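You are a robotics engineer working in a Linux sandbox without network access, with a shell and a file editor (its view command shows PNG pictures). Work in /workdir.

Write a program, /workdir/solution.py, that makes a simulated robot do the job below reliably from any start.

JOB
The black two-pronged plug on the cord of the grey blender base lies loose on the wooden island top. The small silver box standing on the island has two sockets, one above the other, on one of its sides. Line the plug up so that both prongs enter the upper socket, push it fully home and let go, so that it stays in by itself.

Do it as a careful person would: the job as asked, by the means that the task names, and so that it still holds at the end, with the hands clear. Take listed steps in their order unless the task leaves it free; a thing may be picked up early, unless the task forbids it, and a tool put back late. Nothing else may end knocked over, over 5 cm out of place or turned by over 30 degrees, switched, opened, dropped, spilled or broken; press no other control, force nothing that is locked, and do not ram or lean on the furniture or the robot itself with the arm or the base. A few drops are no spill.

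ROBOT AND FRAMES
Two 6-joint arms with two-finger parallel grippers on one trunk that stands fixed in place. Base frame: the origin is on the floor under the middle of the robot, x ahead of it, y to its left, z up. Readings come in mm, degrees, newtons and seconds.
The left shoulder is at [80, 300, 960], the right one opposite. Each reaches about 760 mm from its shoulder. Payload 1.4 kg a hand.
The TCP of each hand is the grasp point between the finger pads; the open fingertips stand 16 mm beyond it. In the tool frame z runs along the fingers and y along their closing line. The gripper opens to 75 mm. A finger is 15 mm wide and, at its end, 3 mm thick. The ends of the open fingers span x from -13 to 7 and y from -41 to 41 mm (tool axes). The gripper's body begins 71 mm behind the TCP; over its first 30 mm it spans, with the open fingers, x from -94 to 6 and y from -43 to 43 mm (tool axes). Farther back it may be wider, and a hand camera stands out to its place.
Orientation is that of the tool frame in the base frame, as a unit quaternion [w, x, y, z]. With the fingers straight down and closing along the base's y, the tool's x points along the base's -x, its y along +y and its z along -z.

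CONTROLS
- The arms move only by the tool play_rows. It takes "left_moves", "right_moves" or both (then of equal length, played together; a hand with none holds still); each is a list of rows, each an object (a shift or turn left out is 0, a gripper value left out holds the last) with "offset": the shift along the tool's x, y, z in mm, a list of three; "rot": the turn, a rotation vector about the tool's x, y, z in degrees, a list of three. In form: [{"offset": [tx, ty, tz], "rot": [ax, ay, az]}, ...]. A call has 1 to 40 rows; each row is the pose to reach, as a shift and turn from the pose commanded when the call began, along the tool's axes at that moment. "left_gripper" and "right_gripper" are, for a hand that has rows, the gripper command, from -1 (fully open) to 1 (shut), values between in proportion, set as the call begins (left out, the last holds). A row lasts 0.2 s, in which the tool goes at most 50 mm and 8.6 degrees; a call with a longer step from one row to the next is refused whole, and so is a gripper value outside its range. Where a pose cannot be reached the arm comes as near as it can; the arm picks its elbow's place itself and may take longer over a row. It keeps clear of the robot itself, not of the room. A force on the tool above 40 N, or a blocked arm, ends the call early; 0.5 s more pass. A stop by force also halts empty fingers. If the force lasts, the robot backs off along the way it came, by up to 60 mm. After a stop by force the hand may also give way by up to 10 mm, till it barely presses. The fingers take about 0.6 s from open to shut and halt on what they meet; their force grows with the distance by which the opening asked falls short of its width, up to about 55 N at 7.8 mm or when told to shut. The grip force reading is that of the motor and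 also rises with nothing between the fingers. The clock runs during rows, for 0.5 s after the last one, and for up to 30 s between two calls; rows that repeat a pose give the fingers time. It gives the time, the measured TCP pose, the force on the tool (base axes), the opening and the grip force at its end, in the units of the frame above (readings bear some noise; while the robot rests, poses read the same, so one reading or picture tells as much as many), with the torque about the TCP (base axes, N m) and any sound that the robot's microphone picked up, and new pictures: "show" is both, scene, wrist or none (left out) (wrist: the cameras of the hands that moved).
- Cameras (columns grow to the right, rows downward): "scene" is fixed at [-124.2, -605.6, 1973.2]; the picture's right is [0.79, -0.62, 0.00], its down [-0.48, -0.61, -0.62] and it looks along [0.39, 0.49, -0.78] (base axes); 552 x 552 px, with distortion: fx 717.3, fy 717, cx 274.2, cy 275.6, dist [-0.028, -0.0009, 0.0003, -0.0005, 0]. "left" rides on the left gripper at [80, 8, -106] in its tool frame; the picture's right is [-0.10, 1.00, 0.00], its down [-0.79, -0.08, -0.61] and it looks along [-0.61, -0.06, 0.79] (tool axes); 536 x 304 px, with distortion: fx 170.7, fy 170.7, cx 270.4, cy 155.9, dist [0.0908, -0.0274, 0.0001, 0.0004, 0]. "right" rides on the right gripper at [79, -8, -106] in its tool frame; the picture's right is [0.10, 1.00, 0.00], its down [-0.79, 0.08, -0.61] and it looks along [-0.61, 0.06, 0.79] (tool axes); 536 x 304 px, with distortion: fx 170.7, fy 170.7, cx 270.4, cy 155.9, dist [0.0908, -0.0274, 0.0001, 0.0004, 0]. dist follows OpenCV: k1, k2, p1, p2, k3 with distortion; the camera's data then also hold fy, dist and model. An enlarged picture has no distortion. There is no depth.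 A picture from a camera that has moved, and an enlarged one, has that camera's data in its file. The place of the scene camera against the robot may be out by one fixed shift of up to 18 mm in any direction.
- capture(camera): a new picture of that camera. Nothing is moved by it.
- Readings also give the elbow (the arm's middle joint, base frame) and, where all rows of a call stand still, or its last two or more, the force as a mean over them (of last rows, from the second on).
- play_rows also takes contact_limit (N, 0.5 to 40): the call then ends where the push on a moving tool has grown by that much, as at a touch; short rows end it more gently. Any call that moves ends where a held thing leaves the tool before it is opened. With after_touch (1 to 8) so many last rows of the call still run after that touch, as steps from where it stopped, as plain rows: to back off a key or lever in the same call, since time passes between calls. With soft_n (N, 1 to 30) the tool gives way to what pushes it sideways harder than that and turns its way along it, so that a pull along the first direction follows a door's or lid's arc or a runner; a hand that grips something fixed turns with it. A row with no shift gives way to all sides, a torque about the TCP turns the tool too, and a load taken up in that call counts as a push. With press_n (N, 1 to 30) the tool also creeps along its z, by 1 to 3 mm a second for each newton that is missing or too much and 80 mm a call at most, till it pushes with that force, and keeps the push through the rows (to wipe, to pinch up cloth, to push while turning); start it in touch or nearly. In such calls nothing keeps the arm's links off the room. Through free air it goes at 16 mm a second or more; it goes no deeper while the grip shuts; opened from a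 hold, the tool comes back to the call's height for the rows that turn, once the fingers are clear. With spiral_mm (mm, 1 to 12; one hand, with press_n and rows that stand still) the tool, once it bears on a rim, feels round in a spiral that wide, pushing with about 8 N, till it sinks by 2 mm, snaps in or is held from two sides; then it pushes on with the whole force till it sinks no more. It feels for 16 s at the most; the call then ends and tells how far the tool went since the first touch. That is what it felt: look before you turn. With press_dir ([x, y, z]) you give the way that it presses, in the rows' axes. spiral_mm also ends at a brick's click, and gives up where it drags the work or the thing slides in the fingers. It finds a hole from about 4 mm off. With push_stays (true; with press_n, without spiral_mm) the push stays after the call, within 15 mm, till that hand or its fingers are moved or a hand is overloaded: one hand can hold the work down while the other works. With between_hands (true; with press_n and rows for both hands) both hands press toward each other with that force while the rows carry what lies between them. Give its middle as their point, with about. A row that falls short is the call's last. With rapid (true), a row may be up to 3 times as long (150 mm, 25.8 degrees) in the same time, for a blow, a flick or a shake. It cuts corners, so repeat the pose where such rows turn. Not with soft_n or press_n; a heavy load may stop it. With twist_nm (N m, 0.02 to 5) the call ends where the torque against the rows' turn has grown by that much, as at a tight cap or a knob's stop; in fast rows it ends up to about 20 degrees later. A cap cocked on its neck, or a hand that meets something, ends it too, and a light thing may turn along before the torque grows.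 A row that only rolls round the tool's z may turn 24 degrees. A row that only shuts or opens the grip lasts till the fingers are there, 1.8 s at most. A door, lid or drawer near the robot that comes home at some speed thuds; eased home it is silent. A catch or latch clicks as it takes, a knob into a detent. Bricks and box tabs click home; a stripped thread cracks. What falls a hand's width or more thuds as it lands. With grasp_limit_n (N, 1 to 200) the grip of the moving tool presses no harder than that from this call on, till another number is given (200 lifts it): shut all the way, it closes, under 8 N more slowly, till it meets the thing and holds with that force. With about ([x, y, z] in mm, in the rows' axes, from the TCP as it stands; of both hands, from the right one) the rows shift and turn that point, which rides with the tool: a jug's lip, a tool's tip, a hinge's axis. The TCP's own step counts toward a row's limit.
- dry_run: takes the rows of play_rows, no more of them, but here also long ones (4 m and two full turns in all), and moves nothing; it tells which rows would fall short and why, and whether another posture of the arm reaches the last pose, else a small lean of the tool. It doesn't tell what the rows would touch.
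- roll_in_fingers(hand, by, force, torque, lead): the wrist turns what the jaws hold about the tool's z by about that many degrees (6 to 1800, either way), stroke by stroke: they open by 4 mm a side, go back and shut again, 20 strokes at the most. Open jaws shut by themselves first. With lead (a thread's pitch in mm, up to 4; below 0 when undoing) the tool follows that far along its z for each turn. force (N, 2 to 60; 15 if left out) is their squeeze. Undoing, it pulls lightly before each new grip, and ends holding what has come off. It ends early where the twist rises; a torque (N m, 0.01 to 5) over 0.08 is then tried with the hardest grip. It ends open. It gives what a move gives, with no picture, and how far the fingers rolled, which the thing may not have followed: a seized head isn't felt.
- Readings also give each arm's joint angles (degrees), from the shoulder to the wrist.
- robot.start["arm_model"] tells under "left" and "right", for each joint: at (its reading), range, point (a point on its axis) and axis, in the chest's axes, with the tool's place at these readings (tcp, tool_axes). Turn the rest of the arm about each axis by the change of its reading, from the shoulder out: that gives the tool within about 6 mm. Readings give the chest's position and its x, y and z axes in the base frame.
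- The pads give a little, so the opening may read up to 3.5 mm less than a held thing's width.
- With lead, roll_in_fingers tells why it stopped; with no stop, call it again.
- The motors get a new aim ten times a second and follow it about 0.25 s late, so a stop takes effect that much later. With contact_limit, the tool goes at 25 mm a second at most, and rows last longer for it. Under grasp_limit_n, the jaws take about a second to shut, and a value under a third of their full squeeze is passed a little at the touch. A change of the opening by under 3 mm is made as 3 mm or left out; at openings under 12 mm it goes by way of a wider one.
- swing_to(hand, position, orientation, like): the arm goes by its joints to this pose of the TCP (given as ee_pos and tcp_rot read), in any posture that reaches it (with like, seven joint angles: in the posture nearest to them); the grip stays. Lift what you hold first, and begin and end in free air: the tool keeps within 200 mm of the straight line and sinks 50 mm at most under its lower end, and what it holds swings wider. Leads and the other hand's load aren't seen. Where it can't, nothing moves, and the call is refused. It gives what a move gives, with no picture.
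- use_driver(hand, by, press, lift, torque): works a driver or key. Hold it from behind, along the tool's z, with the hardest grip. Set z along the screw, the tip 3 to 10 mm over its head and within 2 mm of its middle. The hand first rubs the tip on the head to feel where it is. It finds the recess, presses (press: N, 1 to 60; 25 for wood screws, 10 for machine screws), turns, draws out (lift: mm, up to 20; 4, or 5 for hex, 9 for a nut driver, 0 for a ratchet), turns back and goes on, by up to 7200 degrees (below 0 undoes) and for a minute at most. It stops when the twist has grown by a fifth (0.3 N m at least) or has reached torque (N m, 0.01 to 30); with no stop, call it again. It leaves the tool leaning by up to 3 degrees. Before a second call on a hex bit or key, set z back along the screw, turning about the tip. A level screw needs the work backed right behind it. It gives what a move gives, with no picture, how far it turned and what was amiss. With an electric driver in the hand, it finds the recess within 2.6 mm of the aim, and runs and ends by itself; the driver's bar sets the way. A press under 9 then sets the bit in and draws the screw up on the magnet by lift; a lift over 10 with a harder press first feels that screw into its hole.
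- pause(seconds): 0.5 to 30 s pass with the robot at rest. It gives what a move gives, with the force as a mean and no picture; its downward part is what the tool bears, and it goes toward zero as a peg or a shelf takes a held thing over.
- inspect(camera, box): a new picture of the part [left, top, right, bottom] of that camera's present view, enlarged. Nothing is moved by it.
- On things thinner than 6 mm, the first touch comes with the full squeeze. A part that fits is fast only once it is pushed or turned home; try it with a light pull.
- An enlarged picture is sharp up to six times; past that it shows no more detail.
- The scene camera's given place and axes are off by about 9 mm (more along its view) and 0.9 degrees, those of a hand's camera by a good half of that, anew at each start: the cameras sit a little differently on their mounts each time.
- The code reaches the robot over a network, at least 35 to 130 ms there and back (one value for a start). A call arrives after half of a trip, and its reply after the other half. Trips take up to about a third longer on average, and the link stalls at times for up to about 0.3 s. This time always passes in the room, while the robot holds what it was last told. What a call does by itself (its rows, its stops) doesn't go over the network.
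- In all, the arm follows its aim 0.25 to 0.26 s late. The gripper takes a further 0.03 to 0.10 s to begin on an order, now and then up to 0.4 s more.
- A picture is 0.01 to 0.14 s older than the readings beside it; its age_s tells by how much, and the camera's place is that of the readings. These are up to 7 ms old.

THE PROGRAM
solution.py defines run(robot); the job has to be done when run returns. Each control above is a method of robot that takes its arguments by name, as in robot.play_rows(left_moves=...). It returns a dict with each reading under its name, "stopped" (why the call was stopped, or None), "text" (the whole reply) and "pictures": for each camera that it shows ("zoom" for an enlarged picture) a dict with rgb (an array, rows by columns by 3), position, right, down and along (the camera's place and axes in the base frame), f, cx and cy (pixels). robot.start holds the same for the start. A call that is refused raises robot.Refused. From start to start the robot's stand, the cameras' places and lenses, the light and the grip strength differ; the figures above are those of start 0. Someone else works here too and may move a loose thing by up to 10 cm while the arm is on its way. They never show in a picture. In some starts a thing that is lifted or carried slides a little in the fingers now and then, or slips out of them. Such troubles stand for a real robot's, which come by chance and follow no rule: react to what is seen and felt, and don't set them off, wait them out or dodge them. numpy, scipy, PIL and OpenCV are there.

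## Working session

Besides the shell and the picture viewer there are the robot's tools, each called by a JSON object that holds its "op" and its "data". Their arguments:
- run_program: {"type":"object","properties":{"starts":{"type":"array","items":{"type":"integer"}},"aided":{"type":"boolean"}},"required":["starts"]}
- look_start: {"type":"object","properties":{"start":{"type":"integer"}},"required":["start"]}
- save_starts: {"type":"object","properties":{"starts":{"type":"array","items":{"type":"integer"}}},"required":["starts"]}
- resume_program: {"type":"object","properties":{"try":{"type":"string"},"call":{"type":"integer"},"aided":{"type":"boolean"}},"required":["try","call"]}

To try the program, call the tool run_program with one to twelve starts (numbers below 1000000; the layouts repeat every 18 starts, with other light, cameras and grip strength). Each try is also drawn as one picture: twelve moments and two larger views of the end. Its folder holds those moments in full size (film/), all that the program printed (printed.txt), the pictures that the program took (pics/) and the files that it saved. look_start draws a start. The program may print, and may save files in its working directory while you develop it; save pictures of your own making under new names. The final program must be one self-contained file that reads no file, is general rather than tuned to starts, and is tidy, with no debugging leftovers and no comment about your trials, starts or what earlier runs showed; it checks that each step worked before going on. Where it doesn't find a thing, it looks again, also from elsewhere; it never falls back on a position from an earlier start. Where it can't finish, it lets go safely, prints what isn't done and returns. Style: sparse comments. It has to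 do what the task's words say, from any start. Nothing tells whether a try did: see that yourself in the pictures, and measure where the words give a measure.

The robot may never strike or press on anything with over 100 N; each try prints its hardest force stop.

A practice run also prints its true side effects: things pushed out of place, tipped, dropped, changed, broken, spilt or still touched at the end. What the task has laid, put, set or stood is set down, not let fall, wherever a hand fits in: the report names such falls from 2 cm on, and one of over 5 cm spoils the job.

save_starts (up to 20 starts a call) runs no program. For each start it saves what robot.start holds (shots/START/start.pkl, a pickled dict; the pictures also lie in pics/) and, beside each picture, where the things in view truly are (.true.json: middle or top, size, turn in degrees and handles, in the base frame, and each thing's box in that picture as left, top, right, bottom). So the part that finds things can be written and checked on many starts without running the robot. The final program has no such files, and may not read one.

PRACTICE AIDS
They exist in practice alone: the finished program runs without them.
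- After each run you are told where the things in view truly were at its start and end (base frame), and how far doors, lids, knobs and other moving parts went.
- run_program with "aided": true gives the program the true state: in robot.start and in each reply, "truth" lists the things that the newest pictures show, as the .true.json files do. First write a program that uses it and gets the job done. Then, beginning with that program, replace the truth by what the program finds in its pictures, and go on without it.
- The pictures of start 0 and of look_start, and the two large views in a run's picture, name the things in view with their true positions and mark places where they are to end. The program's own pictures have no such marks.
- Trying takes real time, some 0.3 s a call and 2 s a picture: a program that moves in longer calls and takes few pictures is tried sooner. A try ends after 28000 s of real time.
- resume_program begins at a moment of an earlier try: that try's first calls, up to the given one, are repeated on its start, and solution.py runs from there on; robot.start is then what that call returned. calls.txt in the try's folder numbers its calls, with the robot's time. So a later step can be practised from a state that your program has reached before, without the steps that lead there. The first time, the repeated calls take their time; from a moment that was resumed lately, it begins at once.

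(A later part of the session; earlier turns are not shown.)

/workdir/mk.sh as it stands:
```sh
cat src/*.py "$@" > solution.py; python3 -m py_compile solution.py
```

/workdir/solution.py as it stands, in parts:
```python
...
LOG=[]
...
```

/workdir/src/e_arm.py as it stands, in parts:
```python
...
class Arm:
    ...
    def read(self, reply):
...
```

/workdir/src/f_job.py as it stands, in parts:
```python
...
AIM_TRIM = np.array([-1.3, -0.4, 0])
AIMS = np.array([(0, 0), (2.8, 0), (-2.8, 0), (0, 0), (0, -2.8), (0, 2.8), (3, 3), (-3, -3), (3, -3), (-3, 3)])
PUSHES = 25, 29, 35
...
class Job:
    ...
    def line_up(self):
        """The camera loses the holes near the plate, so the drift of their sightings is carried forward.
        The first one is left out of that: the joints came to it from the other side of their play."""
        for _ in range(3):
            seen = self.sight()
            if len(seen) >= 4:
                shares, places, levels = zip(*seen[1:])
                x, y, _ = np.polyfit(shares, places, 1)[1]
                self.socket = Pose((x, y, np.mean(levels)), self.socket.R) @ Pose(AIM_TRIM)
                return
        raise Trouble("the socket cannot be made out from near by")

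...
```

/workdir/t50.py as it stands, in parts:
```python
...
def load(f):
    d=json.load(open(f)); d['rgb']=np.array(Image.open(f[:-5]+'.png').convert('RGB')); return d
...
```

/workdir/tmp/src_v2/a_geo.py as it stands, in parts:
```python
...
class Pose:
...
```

```bash
cd /workdir && cat > t54.py <<'EOF'
import pickle,glob,sys,numpy as np
files,st2dx=pickle.load(open('tmp/lookouts.pkl','rb'))
rows=[]
for d in sorted(sum([glob.glob('runs/'+p+'*') for p in sys.argv[1:]],[])):
    try: L=pickle.load(open(d+'/log.pkl','rb'))
    except Exception: continue
    st=int(d.split('start')[1]); X0=490+st2dx[st%18]
    N=[l for l in L if l[0]=='note']
    for i,l in enumerate(N):
        if l[1]=='take_aim' and isinstance(l[2],tuple) and l[2][-1]:
            aim,_,miss,fc,tr=l[2]
            e=[m for m in N[i:] if m[1]=='enter'][0][2]
            slant=(fc[0]-miss[0]-aim[0])/(fc[2]-2.5)
            yaw=np.radians(((tr[3]+360)%360)-180)
            fx=tr[0]-X0+18*np.sin(yaw); gap=tr[1]+55
            land=-fx-slant*(gap-2.5)
            rows.append((land-aim[0],tr[2]-989))
            print(d[5:],aim,'land',round(land,1),'bias',round(land-aim[0]-miss[0],1),'z',tr[2]-989,'yaw',tr[3],'gap',gap,e[0] if isinstance(e,tuple) else e)
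r=np.array(rows); print(r.mean(0),r.std(0),len(r))
EOF
python3 t54.py 033 034 036 038 040 042 | cut -c1-100 | tail -60
```

```text
034_start11 [0. 0.] land -0.7 bias -1.1 z 0.0 yaw 179.0 gap 11.0 True
034_start12 [0. 0.] land 0.3 bias 0.7 z -1.0 yaw 179.0 gap 10.0 False
034_start12 [2.8 0. ] land 3.8 bias 0.6 z -2.0 yaw 178.0 gap 9.0 False
034_start12 [-2.8  0. ] land -2.0 bias -0.6 z 0.0 yaw -180.0 gap 0.0 True
034_start13 [0. 0.] land -1.9 bias -1.8 z -1.0 yaw -179.0 gap 11.0 True
036_start18 [0. 0.] land -0.6 bias -1.0 z 1.0 yaw 179.0 gap 8.0 True
036_start18 [0. 0.] land -1.4 bias -1.6 z 0.0 yaw 179.0 gap 7.0 True
036_start20 [0. 0.] land 0.5 bias 0.7 z -1.0 yaw 180.0 gap 11.0 True
036_start20 [0. 0.] land 1.3 bias 1.1 z 0.0 yaw -180.0 gap 12.0 True
038_start21 [0. 0.] land -2.6 bias -2.5 z -1.0 yaw 180.0 gap 11.0 True
038_start22 [0. 0.] land -0.1 bias -0.0 z 1.0 yaw 179.0 gap 11.0 True
038_start23 [0. 0.] land -1.8 bias -1.4 z 0.0 yaw 180.0 gap 11.0 True
038_start24 [0. 0.] land -0.8 bias -1.0 z 0.0 yaw 179.0 gap 11.0 True
038_start24 [0. 0.] land -2.1 bias -2.3 z -1.0 yaw -180.0 gap 11.0 True
040_start17 [0. 0.] land -1.9 bias -1.2 z -1.0 yaw 179.0 gap 5.0 True
040_start25 [0. 0.] land -1.3 bias -1.3 z 0.0 yaw -179.0 gap 13.0 True
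040_start26 [0. 0.] land -2.9 bias -2.9 z 0.0 yaw -179.0 gap 10.0 True
040_start27 [0. 0.] land -1.2 bias -1.5 z -2.0 yaw 180.0 gap 11.0 True
040_start28 [0. 0.] land -0.1 bias 0.2 z 1.0 yaw 179.0 gap 11.0 True
040_start29 [0. 0.] land -0.2 bias 0.0 z -1.0 yaw 178.0 gap 10.0 True
040_start30 [0. 0.] land -1.8 bias -2.4 z -1.0 yaw -179.0 gap 8.0 True
040_start31 [0. 0.] land -0.9 bias -0.8 z 0.0 yaw 179.0 gap 10.0 True
040_start32 [0. 0.] land -1.7 bias -1.3 z 0.0 yaw -180.0 gap 11.0 True
040_start33 [0. 0.] land -2.3 bias -2.3 z 0.0 yaw 180.0 gap 13.0 True
040_start34 [0. 0.] land -0.5 bias -0.0 z 1.0 yaw 180.0 gap 10.0 True
040_start35 [0. 0.] land -3.6 bias -3.8 z -1.0 yaw 180.0 gap 6.0 False
040_start35 [2.8 0. ] land -0.6 bias -3.4 z -1.0 yaw 179.0 gap 7.0 True
042_start100 [0. 0.] land 1.9 bias 2.2 z 0.0 yaw 178.0 gap 9.0 True
042_start103 [0. 0.] land -3.8 bias -3.5 z 0.0 yaw 180.0 gap 9.0 False
042_start103 [2.8 0. ] land -1.5 bias -3.6 z -1.0 yaw 179.0 gap 9.0 True
042_start106 [0. 0.] land -0.5 bias -0.7 z -1.0 yaw 179.0 gap 11.0 True
042_start108 [0. 0.] land -0.9 bias -0.6 z -1.0 yaw 179.0 gap 9.0 True
042_start110 [0. 0.] land -3.5 bias -3.0 z -1.0 yaw -180.0 gap 11.0 False
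042_start110 [2.8 0. ] land 0.3 bias -2.8 z -1.0 yaw 178.0 gap 10.0 True
[-1.28207476 -0.44117647] [1.51404289 0.77426156] 34
```

```bash
cd /workdir && grep -h "^AIM_TRIM" runs/0[2-4]*/solution.py | uniq -c; for p in 025 026 027 028 029 030 031 032 033 034 035 037 039; do python3 t54.py $p 2>/dev/null | grep start | awk '{print}' ; done | sed 's/\[.*\] land/land/' | awk '{print $3, $7, $NF, $1}' | sort -n | awk '{printf "%s z%s %s | ", $1,$2,substr($3,1,1)}'
```

```text
      6 AIM_TRIM = np.array([-1.4, -0.4, 0])
     69 AIM_TRIM = np.array([-1.3, -0.4, 0])
-7.2 z0.0 F | -6.9 z-4.0 F | -6.2 z-1.0 F | -6.2 z2.0 F | -5.1 z-1.0 F | -5.1 z-4.0 F | -4.9 z2.0 F | -4.3 z-3.0 F | -4.1 z-1.0 F | -3.9 z0.0 F | -3.8 z3.0 T | -3.5 z0.0 T | -3.1 z-1.0 T | -3.1 z-3.0 F | -3.0 z1.0 F | -2.8 z-1.0 T | -2.6 z1.0 T | -2.5 z0.0 T | -2.4 z0.0 T | -2.4 z0.0 T | -2.3 z-1.0 F | -2.3 z0.0 F | -2.3 z0.0 T | -2.2 z3.0 F | -2.1 z1.0 T | -2.0 z0.0 T | -1.9 z-1.0 T | -1.8 z2.0 T | -1.7 z-2.0 T | -1.5 z-1.0 T | -1.3 z-1.0 T | -1.3 z-1.0 T | -1.3 z1.0 T | -1.2 z-1.0 T | -1.2 z0.0 T | -1.2 z0.0 T | -1.1 z-5.0 F | -1.0 z-1.0 T | -1.0 z0.0 T | -0.7 z0.0 T | -0.6 z-1.0 T | -0.3 z-1.0 T | -0.3 z-3.0 F | -0.3 z0.0 T | -0.2 z-1.0 T | -0.2 z0.0 T | -0.0 z0.0 T | 0.0 z3.0 F | 0.1 z-2.0 T | 0.1 z1.0 T | 0.2 z-4.0 F | 0.3 z-1.0 F | 0.3 z1.0 T | 0.4 z1.0 T | 0.5 z-1.0 T | 0.5 z1.0 T | 0.6 z-4.0 F | 0.7 z-2.0 T | 1.0 z-2.0 F | 1.0 z1.0 T | 1.1 z0.0 T | 1.2 z-1.0 T | 1.2 z-4.0 F | 1.2 z1.0 T | 1.3 z3.0 F | 1.5 z3.0 F | 2.0 z-3.0 F | 2.7 z3.0 F | 3.0 z-1.0 F | 3.8 z-2.0 F | 3.8 z0.0 F | 
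```

```bash
cd /workdir && python3 - <<'EOF'
p='src/f_job.py'
s=open(p).read()
s=s.replace("AIM_TRIM = np.array([-1.3, -0.4, 0])\n","").replace(" @ Pose(AIM_TRIM)","")
old="AIMS = np.array([(0, 0), (2.8, 0), (-2.8, 0), (0, 0), (0, -2.8), (0, 2.8), (3, 3), (-3, -3), (3, -3), (-3, 3)])"
assert old in s
s=s.replace(old,"AIMS = np.array([(0, 0), (-3, 0), (3, 0), (0, 0), (0, 2.8), (0, -2.8), (-6, 0), (6, 0)])")
open(p,'w').write(s)
EOF
grep -n "TRIM" src/*; sh mk.sh dev.py
```

```text
(no output)
```

{"op": "run_program", "data": {"starts": [109,112,113,114,115,116,117,118,119,120,121,122], "aided": true}}

```text
start 109: the program ran to its end; ended at 75 s after 63 calls; force stops 0; side effects: none; picture: runs/043_start109/film.png
truly, at the start (base frame, mm): blender plug middle [600.0, 100.0, 918.0], turned -179.0 degrees; island outlet upper socket middle [590.0, -76.0, 998.0], turned -180.0 degrees; wind-up timer middle [629.0, 372.0, 942.0], turned 20.0 degrees; timer dial middle [639.0, 345.0, 944.0], turned to 0.0 degrees (shut 0.0, open 300.0); thing middle [590.0, -130.0, 965.0], turned -180.0 degrees; blender cord middle [657.0, 57.0, 949.0]; blender middle [780.0, 150.0, 975.0], turned -180.0 degrees; blender drive middle [780.0, 150.0, 1046.0], turned to -0.0 degrees (shut 0.0, open 180.0)
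truly, at the end (base frame, mm): blender plug middle [590.0, -55.0, 989.0], turned 180.0 degrees; island outlet upper socket middle [590.0, -76.0, 998.0], turned -180.0 degrees; thing middle [590.0, -130.0, 965.0], turned -180.0 degrees; timer dial middle [639.0, 345.0, 944.0], turned to 0.0 degrees (shut 0.0, open 300.0); wind-up timer middle [629.0, 372.0, 942.0], turned 20.0 degrees; blender cord middle [666.0, 12.0, 972.0]; blender drive middle [780.0, 150.0, 1046.0], turned to 0.0 degrees (shut 0.0, open 180.0); blender speed dial middle [780.0, 243.0, 985.0], turned to 0.0 degrees (shut 0.0, open 120.0); blender middle [780.0, 150.0, 975.0], turned 180.0 degrees
truly, parts that move: timer dial turns from 0 (shut) to 300 (open) degrees: 0 at the start, 0 to 0 on the way, 0 at the end; blender drive turns from 0 (shut) to 180 (open) degrees: -0 at the start, -0 to -0 on the way, 0 at the end; blender speed dial turns from 0 (shut) to 120 (open) degrees: 0 at the start, 0 to 0 on the way, 0 at the end; kitchen scale tare button slides from 0 (shut) to 2 (open) mm: -0 at the start, -0 to -0 on the way, -0 at the end

start 112: the program ran to its end; ended at 74 s after 66 calls; force stops 0; side effects: none; picture: runs/043_start112/film.png
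truly, at the start (base frame, mm): blender plug middle [600.0, 100.0, 918.0], turned -179.0 degrees; island outlet upper socket middle [590.0, -76.0, 998.0], turned -180.0 degrees; wind-up timer middle [629.0, 372.0, 942.0], turned 20.0 degrees; timer dial middle [639.0, 345.0, 944.0], turned to 0.0 degrees (shut 0.0, open 300.0); thing middle [590.0, -130.0, 965.0], turned -180.0 degrees; blender cord middle [657.0, 57.0, 949.0]; blender speed dial middle [780.0, 243.0, 985.0], turned to 0.0 degrees (shut 0.0, open 120.0); blender middle [780.0, 150.0, 975.0], turned -180.0 degrees; blender drive middle [780.0, 150.0, 1046.0], turned to -0.0 degrees (shut 0.0, open 180.0); lid drawer middle [815.0, 239.0, 759.0], slid to 0.0 (shut 0.0, open 330.0)
truly, at the end (base frame, mm): blender plug middle [590.0, -55.0, 989.0], turned 180.0 degrees; island outlet upper socket middle [590.0, -76.0, 998.0], turned -180.0 degrees; thing middle [590.0, -130.0, 965.0], turned -180.0 degrees; timer dial middle [639.0, 345.0, 944.0], turned to 0.0 degrees (shut 0.0, open 300.0); wind-up timer middle [629.0, 372.0, 942.0], turned 20.0 degrees; blender cord middle [667.0, 12.0, 972.0]; blender drive middle [780.0, 150.0, 1046.0], turned to 0.0 degrees (shut 0.0, open 180.0); blender middle [780.0, 150.0, 975.0], turned 180.0 degrees; blender speed dial middle [780.0, 243.0, 985.0], turned to 0.0 degrees (shut 0.0, open 120.0)
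truly, parts that move: timer dial turns from 0 (shut) to 300 (open) degrees: 0 at the start, 0 to 0 on the way, 0 at the end; blender speed dial turns from 0 (shut) to 120 (open) degrees: 0 at the start, 0 to 0 on the way, 0 at the end; blender drive turns from 0 (shut) to 180 (open) degrees: -0 at the start, -0 to -0 on the way, 0 at the end; lid drawer slides from 0 (shut) to 330 (open) mm: 0 at the start, 0 to 0 on the way, 0 at the end; kitchen scale tare button slides from 0 (shut) to 2 (open) mm: -0 at the start, -0 to -0 on the way, -0 at the end

start 113: the program ran to its end; ended at 74 s after 63 calls; force stops 0; side effects: none; picture: runs/043_start113/film.png
truly, at the start (base frame, mm): blender plug middle [550.0, 100.0, 918.0], turned -179.0 degrees; island outlet upper socket middle [540.0, -76.0, 998.0], turned -180.0 degrees; wind-up timer middle [579.0, 372.0, 942.0], turned 20.0 degrees; timer dial middle [589.0, 345.0, 944.0], turned to 0.0 degrees (shut 0.0, open 300.0); thing middle [540.0, -130.0, 965.0], turned -180.0 degrees; blender cord middle [607.0, 57.0, 949.0]; blender speed dial middle [730.0, 243.0, 985.0], turned to 0.0 degrees (shut 0.0, open 120.0); blender middle [730.0, 150.0, 975.0], turned -180.0 degrees; lid drawer middle [765.0, 239.0, 759.0], slid to 0.0 (shut 0.0, open 330.0); blender drive middle [730.0, 150.0, 1046.0], turned to -0.0 degrees (shut 0.0, open 180.0); boiled potato middle [798.0, 334.0, 926.0]; mashing bowl middle [800.0, 330.0, 936.0], turned 180.0 degrees; kitchen scale middle [770.0, -50.0, 909.0], turned 0.0 degrees
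truly, at the end (base frame, mm): blender plug middle [540.0, -55.0, 989.0], turned 180.0 degrees; island outlet upper socket middle [540.0, -76.0, 998.0], turned -180.0 degrees; thing middle [540.0, -130.0, 965.0], turned -180.0 degrees; timer dial middle [589.0, 345.0, 944.0], turned to 0.0 degrees (shut 0.0, open 300.0); wind-up timer middle [579.0, 372.0, 942.0], turned 20.0 degrees; blender cord middle [616.0, 13.0, 972.0]; blender drive middle [730.0, 150.0, 1046.0], turned to -0.0 degrees (shut 0.0, open 180.0); blender speed dial middle [730.0, 243.0, 985.0], turned to 0.0 degrees (shut 0.0, open 120.0); blender middle [730.0, 150.0, 975.0], turned -180.0 degrees; kitchen scale middle [770.0, -50.0, 909.0], turned 0.0 degrees
truly, parts that move: timer dial turns from 0 (shut) to 300 (open) degrees: 0 at the start, 0 to 0 on the way, 0 at the end; blender speed dial turns from 0 (shut) to 120 (open) degrees: 0 at the start, 0 to 0 on the way, 0 at the end; lid drawer slides from 0 (shut) to 330 (open) mm: 0 at the start, 0 to 0 on the way, 0 at the end; blender drive turns from 0 (shut) to 180 (open) degrees: -0 at the start, -0 to -0 on the way, -0 at the end; kitchen scale tare button slides from 0 (shut) to 2 (open) mm: -0 at the start, -0 to -0 on the way, -0 at the end

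start 114: the program ran to its end; ended at 73 s after 66 calls; force stops 0; side effects: none; picture: runs/043_start114/film.png
truly, at the start (base frame, mm): blender plug middle [500.0, 100.0, 918.0], turned -179.0 degrees; island outlet upper socket middle [490.0, -76.0, 998.0], turned -180.0 degrees; wind-up timer middle [529.0, 372.0, 942.0], turned 20.0 degrees; timer dial middle [539.0, 345.0, 944.0], turned to 0.0 degrees (shut 0.0, open 300.0); thing middle [490.0, -130.0, 965.0], turned -180.0 degrees; blender cord middle [557.0, 57.0, 949.0]; blender speed dial middle [680.0, 243.0, 985.0], turned to 0.0 degrees (shut 0.0, open 120.0); blender middle [680.0, 150.0, 975.0], turned -180.0 degrees; lid drawer middle [715.0, 239.0, 759.0], slid to 0.0 (shut 0.0, open 330.0); blender drive middle [680.0, 150.0, 1046.0], turned to -0.0 degrees (shut 0.0, open 180.0); boiled potato middle [748.0, 334.0, 926.0]; mashing bowl middle [750.0, 330.0, 936.0], turned 180.0 degrees
truly, at the end (base frame, mm): blender plug middle [490.0, -55.0, 989.0], turned 180.0 degrees; island outlet upper socket middle [490.0, -76.0, 998.0], turned -180.0 degrees; timer dial middle [539.0, 345.0, 944.0], turned to 0.0 degrees (shut 0.0, open 300.0); wind-up timer middle [529.0, 372.0, 942.0], turned 20.0 degrees; blender cord middle [566.0, 13.0, 972.0]; thing middle [490.0, -130.0, 965.0], turned -180.0 degrees; blender drive middle [680.0, 150.0, 1046.0], turned to -0.0 degrees (shut 0.0, open 180.0); blender speed dial middle [680.0, 243.0, 985.0], turned to 0.0 degrees (shut 0.0, open 120.0); blender middle [680.0, 150.0, 975.0], turned -180.0 degrees; mashing bowl middle [750.0, 330.0, 936.0], turned 180.0 degrees; boiled potato middle [748.0, 334.0, 926.0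]; kitchen scale middle [720.0, -50.0, 909.0], turned 0.0 degrees; lid drawer middle [715.0, 239.0, 759.0], slid to 0.0 (shut 0.0, open 330.0)
truly, parts that move: timer dial turns from 0 (shut) to 300 (open) degrees: 0 at the start, 0 to 0 on the way, 0 at the end; blender speed dial turns from 0 (shut) to 120 (open) degrees: 0 at the start, 0 to 0 on the way, 0 at the end; lid drawer slides from 0 (shut) to 330 (open) mm: 0 at the start, 0 to 0 on the way, 0 at the end; blender drive turns from 0 (shut) to 180 (open) degrees: -0 at the start, -0 to -0 on the way, -0 at the end; kitchen scale tare button slides from 0 (shut) to 2 (open) mm: -0 at the start, -0 to -0 on the way, -0 at the end

start 115: the program ran to its end; ended at 70 s after 65 calls; force stops 0; side effects: none; picture: runs/043_start115/film.png
truly, at the start (base frame, mm): blender plug middle [600.0, 100.0, 918.0], turned -179.0 degrees; island outlet upper socket middle [590.0, -76.0, 998.0], turned -180.0 degrees; wind-up timer middle [629.0, 372.0, 942.0], turned 20.0 degrees; timer dial middle [639.0, 345.0, 944.0], turned to 0.0 degrees (shut 0.0, open 300.0); thing middle [590.0, -130.0, 965.0], turned -180.0 degrees; blender cord middle [657.0, 57.0, 949.0]; blender middle [780.0, 150.0, 975.0], turned -180.0 degrees; blender drive middle [780.0, 150.0, 1046.0], turned to -0.0 degrees (shut 0.0, open 180.0)
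truly, at the end (base frame, mm): blender plug middle [590.0, -55.0, 989.0], turned 180.0 degrees; island outlet upper socket middle [590.0, -76.0, 998.0], turned -180.0 degrees; thing middle [590.0, -130.0, 965.0], turned -180.0 degrees; timer dial middle [639.0, 345.0, 944.0], turned to 0.0 degrees (shut 0.0, open 300.0); wind-up timer middle [629.0, 372.0, 942.0], turned 20.0 degrees; blender cord middle [666.0, 13.0, 972.0]; blender drive middle [780.0, 150.0, 1046.0], turned to -0.0 degrees (shut 0.0, open 180.0); blender speed dial middle [780.0, 243.0, 985.0], turned to 0.0 degrees (shut 0.0, open 120.0); blender middle [780.0, 150.0, 975.0], turned -180.0 degrees
truly, parts that move: timer dial turns from 0 (shut) to 300 (open) degrees: 0 at the start, 0 to 0 on the way, 0 at the end; blender drive turns from 0 (shut) to 180 (open) degrees: -0 at the start, -0 to -0 on the way, -0 at the end; blender speed dial turns from 0 (shut) to 120 (open) degrees: 0 at the start, 0 to 0 on the way, 0 at the end; kitchen scale tare button slides from 0 (shut) to 2 (open) mm: -0 at the start, -0 to -0 on the way, -0 at the end

start 116: the program ran to its end; ended at 84 s after 68 calls; force stops 0; side effects: none; picture: runs/043_start116/film.png
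truly, at the start (base frame, mm): blender plug middle [550.0, 100.0, 918.0], turned -179.0 degrees; island outlet upper socket middle [540.0, -76.0, 998.0], turned -180.0 degrees; wind-up timer middle [579.0, 372.0, 942.0], turned 20.0 degrees; timer dial middle [589.0, 345.0, 944.0], turned to 0.0 degrees (shut 0.0, open 300.0); thing middle [540.0, -130.0, 965.0], turned -180.0 degrees; blender cord middle [607.0, 57.0, 949.0]; blender middle [730.0, 150.0, 975.0], turned -180.0 degrees; blender drive middle [730.0, 150.0, 1046.0], turned to -0.0 degrees (shut 0.0, open 180.0); mashing bowl middle [800.0, 330.0, 936.0], turned 180.0 degrees
truly, at the end (base frame, mm): blender plug middle [540.0, -55.0, 989.0], turned 180.0 degrees; island outlet upper socket middle [540.0, -76.0, 998.0], turned -180.0 degrees; thing middle [540.0, -130.0, 965.0], turned -180.0 degrees; timer dial middle [589.0, 345.0, 944.0], turned to 0.0 degrees (shut 0.0, open 300.0); wind-up timer middle [579.0, 372.0, 942.0], turned 20.0 degrees; blender cord middle [616.0, 13.0, 972.0]; blender drive middle [730.0, 150.0, 1046.0], turned to -0.0 degrees (shut 0.0, open 180.0); blender speed dial middle [730.0, 243.0, 985.0], turned to 0.0 degrees (shut 0.0, open 120.0); blender middle [730.0, 150.0, 975.0], turned -180.0 degrees
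truly, parts that move: timer dial turns from 0 (shut) to 300 (open) degrees: 0 at the start, 0 to 0 on the way, 0 at the end; blender drive turns from 0 (shut) to 180 (open) degrees: -0 at the start, -0 to -0 on the way, -0 at the end; blender speed dial turns from 0 (shut) to 120 (open) degrees: 0 at the start, 0 to 0 on the way, 0 at the end; kitchen scale tare button slides from 0 (shut) to 2 (open) mm: -0 at the start, -0 to -0 on the way, -0 at the end

start 117: the program ran to its end; ended at 70 s after 64 calls; force stops 0; side effects: none; picture: runs/043_start117/film.png
truly, at the start (base frame, mm): blender plug middle [500.0, 100.0, 918.0], turned -179.0 degrees; island outlet upper socket middle [490.0, -76.0, 998.0], turned -180.0 degrees; wind-up timer middle [529.0, 372.0, 942.0], turned 20.0 degrees; timer dial middle [539.0, 345.0, 944.0], turned to 0.0 degrees (shut 0.0, open 300.0); thing middle [490.0, -130.0, 965.0], turned -180.0 degrees; blender cord middle [557.0, 57.0, 949.0]; blender speed dial middle [680.0, 243.0, 985.0], turned to 0.0 degrees (shut 0.0, open 120.0); blender middle [680.0, 150.0, 975.0], turned -180.0 degrees; blender drive middle [680.0, 150.0, 1046.0], turned to -0.0 degrees (shut 0.0, open 180.0); boiled potato middle [748.0, 334.0, 926.0]; mashing bowl middle [750.0, 330.0, 936.0], turned 180.0 degrees
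truly, at the end (base frame, mm): blender plug middle [490.0, -55.0, 989.0], turned 180.0 degrees; island outlet upper socket middle [490.0, -76.0, 998.0], turned -180.0 degrees; timer dial middle [539.0, 345.0, 944.0], turned to 0.0 degrees (shut 0.0, open 300.0); wind-up timer middle [529.0, 372.0, 942.0], turned 20.0 degrees; blender cord middle [565.0, 15.0, 971.0]; thing middle [490.0, -130.0, 965.0], turned -180.0 degrees; blender drive middle [680.0, 150.0, 1046.0], turned to -0.0 degrees (shut 0.0, open 180.0); blender speed dial middle [680.0, 243.0, 985.0], turned to 0.0 degrees (shut 0.0, open 120.0); blender middle [680.0, 150.0, 975.0], turned -180.0 degrees; mashing bowl middle [750.0, 330.0, 936.0], turned 180.0 degrees; boiled potato middle [748.0, 334.0, 926.0]; kitchen scale middle [720.0, -50.0, 909.0], turned 0.0 degrees
truly, parts that move: timer dial turns from 0 (shut) to 300 (open) degrees: 0 at the start, 0 to 0 on the way, 0 at the end; blender speed dial turns from 0 (shut) to 120 (open) degrees: 0 at the start, 0 to 0 on the way, 0 at the end; blender drive turns from 0 (shut) to 180 (open) degrees: -0 at the start, -0 to -0 on the way, -0 at the end; kitchen scale tare button slides from 0 (shut) to 2 (open) mm: -0 at the start, -0 to -0 on the way, -0 at the end

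start 118: the program ran to its end; ended at 76 s after 66 calls; force stops 0; side effects: none; picture: runs/043_start118/film.png
truly, at the start (base frame, mm): blender plug middle [600.0, 100.0, 918.0], turned -179.0 degrees; island outlet upper socket middle [590.0, -76.0, 998.0], turned -180.0 degrees; wind-up timer middle [629.0, 372.0, 942.0], turned 20.0 degrees; timer dial middle [639.0, 345.0, 944.0], turned to 0.0 degrees (shut 0.0, open 300.0); thing middle [590.0, -130.0, 965.0], turned -180.0 degrees; blender cord middle [657.0, 57.0, 949.0]; blender speed dial middle [780.0, 243.0, 985.0], turned to 0.0 degrees (shut 0.0, open 120.0); blender middle [780.0, 150.0, 975.0], turned -180.0 degrees; blender drive middle [780.0, 150.0, 1046.0], turned to -0.0 degrees (shut 0.0, open 180.0)
truly, at the end (base frame, mm): blender plug middle [590.0, -55.0, 989.0], turned 180.0 degrees; island outlet upper socket middle [590.0, -76.0, 998.0], turned -180.0 degrees; thing middle [590.0, -130.0, 965.0], turned -180.0 degrees; timer dial middle [639.0, 345.0, 944.0], turned to 0.0 degrees (shut 0.0, open 300.0); wind-up timer middle [629.0, 372.0, 942.0], turned 20.0 degrees; blender cord middle [667.0, 12.0, 972.0]; blender drive middle [780.0, 150.0, 1046.0], turned to 0.0 degrees (shut 0.0, open 180.0); blender speed dial middle [780.0, 243.0, 985.0], turned to 0.0 degrees (shut 0.0, open 120.0); blender middle [780.0, 150.0, 975.0], turned 180.0 degrees
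truly, parts that move: timer dial turns from 0 (shut) to 300 (open) degrees: 0 at the start, 0 to 0 on the way, 0 at the end; blender speed dial turns from 0 (shut) to 120 (open) degrees: 0 at the start, 0 to 0 on the way, 0 at the end; blender drive turns from 0 (shut) to 180 (open) degrees: -0 at the start, -0 to -0 on the way, 0 at the end; kitchen scale tare button slides from 0 (shut) to 2 (open) mm: -0 at the start, -0 to -0 on the way, -0 at the end

start 119: the program ran to its end; ended at 78 s after 66 calls; force stops 0; side effects: none; picture: runs/043_start119/film.png
truly, at the start (base frame, mm): blender plug middle [550.0, 100.0, 918.0], turned -179.0 degrees; island outlet upper socket middle [540.0, -76.0, 998.0], turned -180.0 degrees; wind-up timer middle [579.0, 372.0, 942.0], turned 20.0 degrees; timer dial middle [589.0, 345.0, 944.0], turned to 0.0 degrees (shut 0.0, open 300.0); thing middle [540.0, -130.0, 965.0], turned -180.0 degrees; blender cord middle [607.0, 57.0, 949.0]; blender speed dial middle [730.0, 243.0, 985.0], turned to 0.0 degrees (shut 0.0, open 120.0); blender middle [730.0, 150.0, 975.0], turned -180.0 degrees; blender drive middle [730.0, 150.0, 1046.0], turned to -0.0 degrees (shut 0.0, open 180.0); boiled potato middle [798.0, 334.0, 926.0]; mashing bowl middle [800.0, 330.0, 936.0], turned 180.0 degrees
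truly, at the end (base frame, mm): blender plug middle [540.0, -55.0, 989.0], turned 180.0 degrees; island outlet upper socket middle [540.0, -76.0, 998.0], turned -180.0 degrees; thing middle [540.0, -130.0, 965.0], turned -180.0 degrees; timer dial middle [589.0, 345.0, 944.0], turned to 0.0 degrees (shut 0.0, open 300.0); wind-up timer middle [579.0, 372.0, 942.0], turned 20.0 degrees; blender cord middle [616.0, 13.0, 972.0]; blender drive middle [730.0, 150.0, 1046.0], turned to -0.0 degrees (shut 0.0, open 180.0); blender speed dial middle [730.0, 243.0, 985.0], turned to 0.0 degrees (shut 0.0, open 120.0); blender middle [730.0, 150.0, 975.0], turned -180.0 degrees
truly, parts that move: timer dial turns from 0 (shut) to 300 (open) degrees: 0 at the start, 0 to 0 on the way, 0 at the end; blender speed dial turns from 0 (shut) to 120 (open) degrees: 0 at the start, 0 to 0 on the way, 0 at the end; blender drive turns from 0 (shut) to 180 (open) degrees: -0 at the start, -0 to -0 on the way, -0 at the end; kitchen scale tare button slides from 0 (shut) to 2 (open) mm: -0 at the start, -0 to -0 on the way, -0 at the end

start 120: the program ran to its end; ended at 68 s after 63 calls; force stops 0; side effects: none; picture: runs/043_start120/film.png
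truly, at the start (base frame, mm): blender plug middle [500.0, 100.0, 918.0], turned -179.0 degrees; island outlet upper socket middle [490.0, -76.0, 998.0], turned -180.0 degrees; wind-up timer middle [529.0, 372.0, 942.0], turned 20.0 degrees; timer dial middle [539.0, 345.0, 944.0], turned to 0.0 degrees (shut 0.0, open 300.0); thing middle [490.0, -130.0, 965.0], turned -180.0 degrees; blender cord middle [557.0, 57.0, 949.0]; blender speed dial middle [680.0, 243.0, 985.0], turned to 0.0 degrees (shut 0.0, open 120.0); blender middle [680.0, 150.0, 975.0], turned -180.0 degrees; lid drawer middle [715.0, 239.0, 759.0], slid to 0.0 (shut 0.0, open 330.0); blender drive middle [680.0, 150.0, 1046.0], turned to -0.0 degrees (shut 0.0, open 180.0); boiled potato middle [748.0, 334.0, 926.0]; mashing bowl middle [750.0, 330.0, 936.0], turned 180.0 degrees
truly, at the end (base frame, mm): blender plug middle [490.0, -55.0, 989.0], turned 180.0 degrees; island outlet upper socket middle [490.0, -76.0, 998.0], turned -180.0 degrees; timer dial middle [539.0, 345.0, 944.0], turned to 0.0 degrees (shut 0.0, open 300.0); wind-up timer middle [529.0, 372.0, 942.0], turned 20.0 degrees; blender cord middle [565.0, 14.0, 971.0]; thing middle [490.0, -130.0, 965.0], turned -180.0 degrees; blender drive middle [680.0, 150.0, 1046.0], turned to -0.0 degrees (shut 0.0, open 180.0); blender speed dial middle [680.0, 243.0, 985.0], turned to 0.0 degrees (shut 0.0, open 120.0); blender middle [680.0, 150.0, 975.0], turned -180.0 degrees; mashing bowl middle [750.0, 330.0, 936.0], turned 180.0 degrees; boiled potato middle [748.0, 334.0, 926.0]; kitchen scale middle [720.0, -50.0, 909.0], turned 0.0 degrees; lid drawer middle [715.0, 239.0, 759.0], slid to 0.0 (shut 0.0, open 330.0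)
truly, parts that move: timer dial turns from 0 (shut) to 300 (open) degrees: 0 at the start, 0 to 0 on the way, 0 at the end; blender speed dial turns from 0 (shut) to 120 (open) degrees: 0 at the start, 0 to 0 on the way, 0 at the end; lid drawer slides from 0 (shut) to 330 (open) mm: 0 at the start, 0 to 0 on the way, 0 at the end; blender drive turns from 0 (shut) to 180 (open) degrees: -0 at the start, -0 to -0 on the way, -0 at the end; kitchen scale tare button slides from 0 (shut) to 2 (open) mm: -0 at the start, -0 to -0 on the way, -0 at the end

start 121: the program ran to its end; ended at 72 s after 65 calls; force stops 0; side effects: none; picture: runs/043_start121/film.png
truly, at the start (base frame, mm): blender plug middle [600.0, 100.0, 918.0], turned -179.0 degrees; island outlet upper socket middle [590.0, -76.0, 998.0], turned -180.0 degrees; wind-up timer middle [629.0, 372.0, 942.0], turned 20.0 degrees; timer dial middle [639.0, 345.0, 944.0], turned to 0.0 degrees (shut 0.0, open 300.0); thing middle [590.0, -130.0, 965.0], turned -180.0 degrees; blender cord middle [657.0, 57.0, 949.0]; blender middle [780.0, 150.0, 975.0], turned -180.0 degrees; blender drive middle [780.0, 150.0, 1046.0], turned to -0.0 degrees (shut 0.0, open 180.0)
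truly, at the end (base frame, mm): blender plug middle [590.0, -55.0, 989.0], turned 180.0 degrees; island outlet upper socket middle [590.0, -76.0, 998.0], turned -180.0 degrees; thing middle [590.0, -130.0, 965.0], turned -180.0 degrees; timer dial middle [639.0, 345.0, 944.0], turned to 0.0 degrees (shut 0.0, open 300.0); wind-up timer middle [629.0, 372.0, 942.0], turned 20.0 degrees; blender cord middle [666.0, 13.0, 972.0]; blender drive middle [780.0, 150.0, 1046.0], turned to -0.0 degrees (shut 0.0, open 180.0); blender speed dial middle [780.0, 243.0, 985.0], turned to 0.0 degrees (shut 0.0, open 120.0); blender middle [780.0, 150.0, 975.0], turned -180.0 degrees
truly, parts that move: timer dial turns from 0 (shut) to 300 (open) degrees: 0 at the start, 0 to 0 on the way, 0 at the end; blender drive turns from 0 (shut) to 180 (open) degrees: -0 at the start, -0 to -0 on the way, -0 at the end; blender speed dial turns from 0 (shut) to 120 (open) degrees: 0 at the start, 0 to 0 on the way, 0 at the end; kitchen scale tare button slides from 0 (shut) to 2 (open) mm: -0 at the start, -0 to -0 on the way, -0 at the end

start 122: the program ran to its end; ended at 76 s after 64 calls; force stops 0; side effects: none; picture: runs/043_start122/film.png
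truly, at the start (base frame, mm): blender plug middle [550.0, 100.0, 918.0], turned -179.0 degrees; island outlet upper socket middle [540.0, -76.0, 998.0], turned -180.0 degrees; wind-up timer middle [579.0, 372.0, 942.0], turned 20.0 degrees; timer dial middle [589.0, 345.0, 944.0], turned to 0.0 degrees (shut 0.0, open 300.0); thing middle [540.0, -130.0, 965.0], turned -180.0 degrees; blender cord middle [607.0, 57.0, 949.0]; blender middle [730.0, 150.0, 975.0], turned -180.0 degrees; blender drive middle [730.0, 150.0, 1046.0], turned to -0.0 degrees (shut 0.0, open 180.0); mashing bowl middle [800.0, 330.0, 936.0], turned 180.0 degrees
truly, at the end (base frame, mm): blender plug middle [540.0, -55.0, 989.0], turned 180.0 degrees; island outlet upper socket middle [540.0, -76.0, 998.0], turned -180.0 degrees; thing middle [540.0, -130.0, 965.0], turned -180.0 degrees; timer dial middle [589.0, 345.0, 944.0], turned to 0.0 degrees (shut 0.0, open 300.0); wind-up timer middle [579.0, 372.0, 942.0], turned 20.0 degrees; blender cord middle [616.0, 14.0, 972.0]; blender drive middle [730.0, 150.0, 1046.0], turned to -0.0 degrees (shut 0.0, open 180.0); blender speed dial middle [730.0, 243.0, 985.0], turned to 0.0 degrees (shut 0.0, open 120.0); blender middle [730.0, 150.0, 975.0], turned -180.0 degrees
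truly, parts that move: timer dial turns from 0 (shut) to 300 (open) degrees: 0 at the start, 0 to 0 on the way, 0 at the end; blender drive turns from 0 (shut) to 180 (open) degrees: -0 at the start, -0 to -0 on the way, -0 at the end; blender speed dial turns from 0 (shut) to 120 (open) degrees: 0 at the start, 0 to 0 on the way, 0 at the end; kitchen scale tare button slides from 0 (shut) to 2 (open) mm: -0 at the start, -0 to -0 on the way, -0 at the end
```

```bash
cd /workdir && python3 t54.py 043 | cut -c1-100; sh mk.sh; grep -c "LOG\|pickle\|truth" solution.py; awk 'length>120' solution.py; python3 -m pyflakes solution.py 2>/dev/null; cp solution.py tmp/solution_final_2.py; md5sum solution.py
```

```text
043_start109 [0. 0.] land 1.7 bias 1.6 z 1.0 yaw 179.0 gap 12.0 True
043_start112 [0. 0.] land 0.5 bias 1.0 z 2.0 yaw 179.0 gap 9.0 True
043_start113 [0. 0.] land 0.0 bias 0.2 z 0.0 yaw 180.0 gap 11.0 True
043_start114 [0. 0.] land -0.7 bias -0.8 z -1.0 yaw -180.0 gap 9.0 True
043_start115 [0. 0.] land -1.0 bias -0.9 z 1.0 yaw 180.0 gap 10.0 True
043_start116 [0. 0.] land -0.9 bias -1.3 z -1.0 yaw 180.0 gap 11.0 True
043_start117 [0. 0.] land 1.9 bias 2.3 z 0.0 yaw 180.0 gap 10.0 True
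043_start118 [0. 0.] land 1.3 bias 1.5 z 2.0 yaw -180.0 gap 9.0 True
043_start119 [0. 0.] land 0.4 bias 0.8 z 1.0 yaw -180.0 gap 10.0 True
043_start120 [0. 0.] land -0.1 bias -0.0 z 0.0 yaw 180.0 gap 10.0 True
043_start121 [0. 0.] land 0.1 bias -0.1 z 0.0 yaw 180.0 gap 12.0 True
043_start122 [0. 0.] land -1.4 bias -1.6 z 0.0 yaw -180.0 gap 10.0 True
[0.15958689 0.41666667] [1.02540777 0.9537936 ] 12
0
ec9c70234b6b3c15df425177839924ab  solution.py
```

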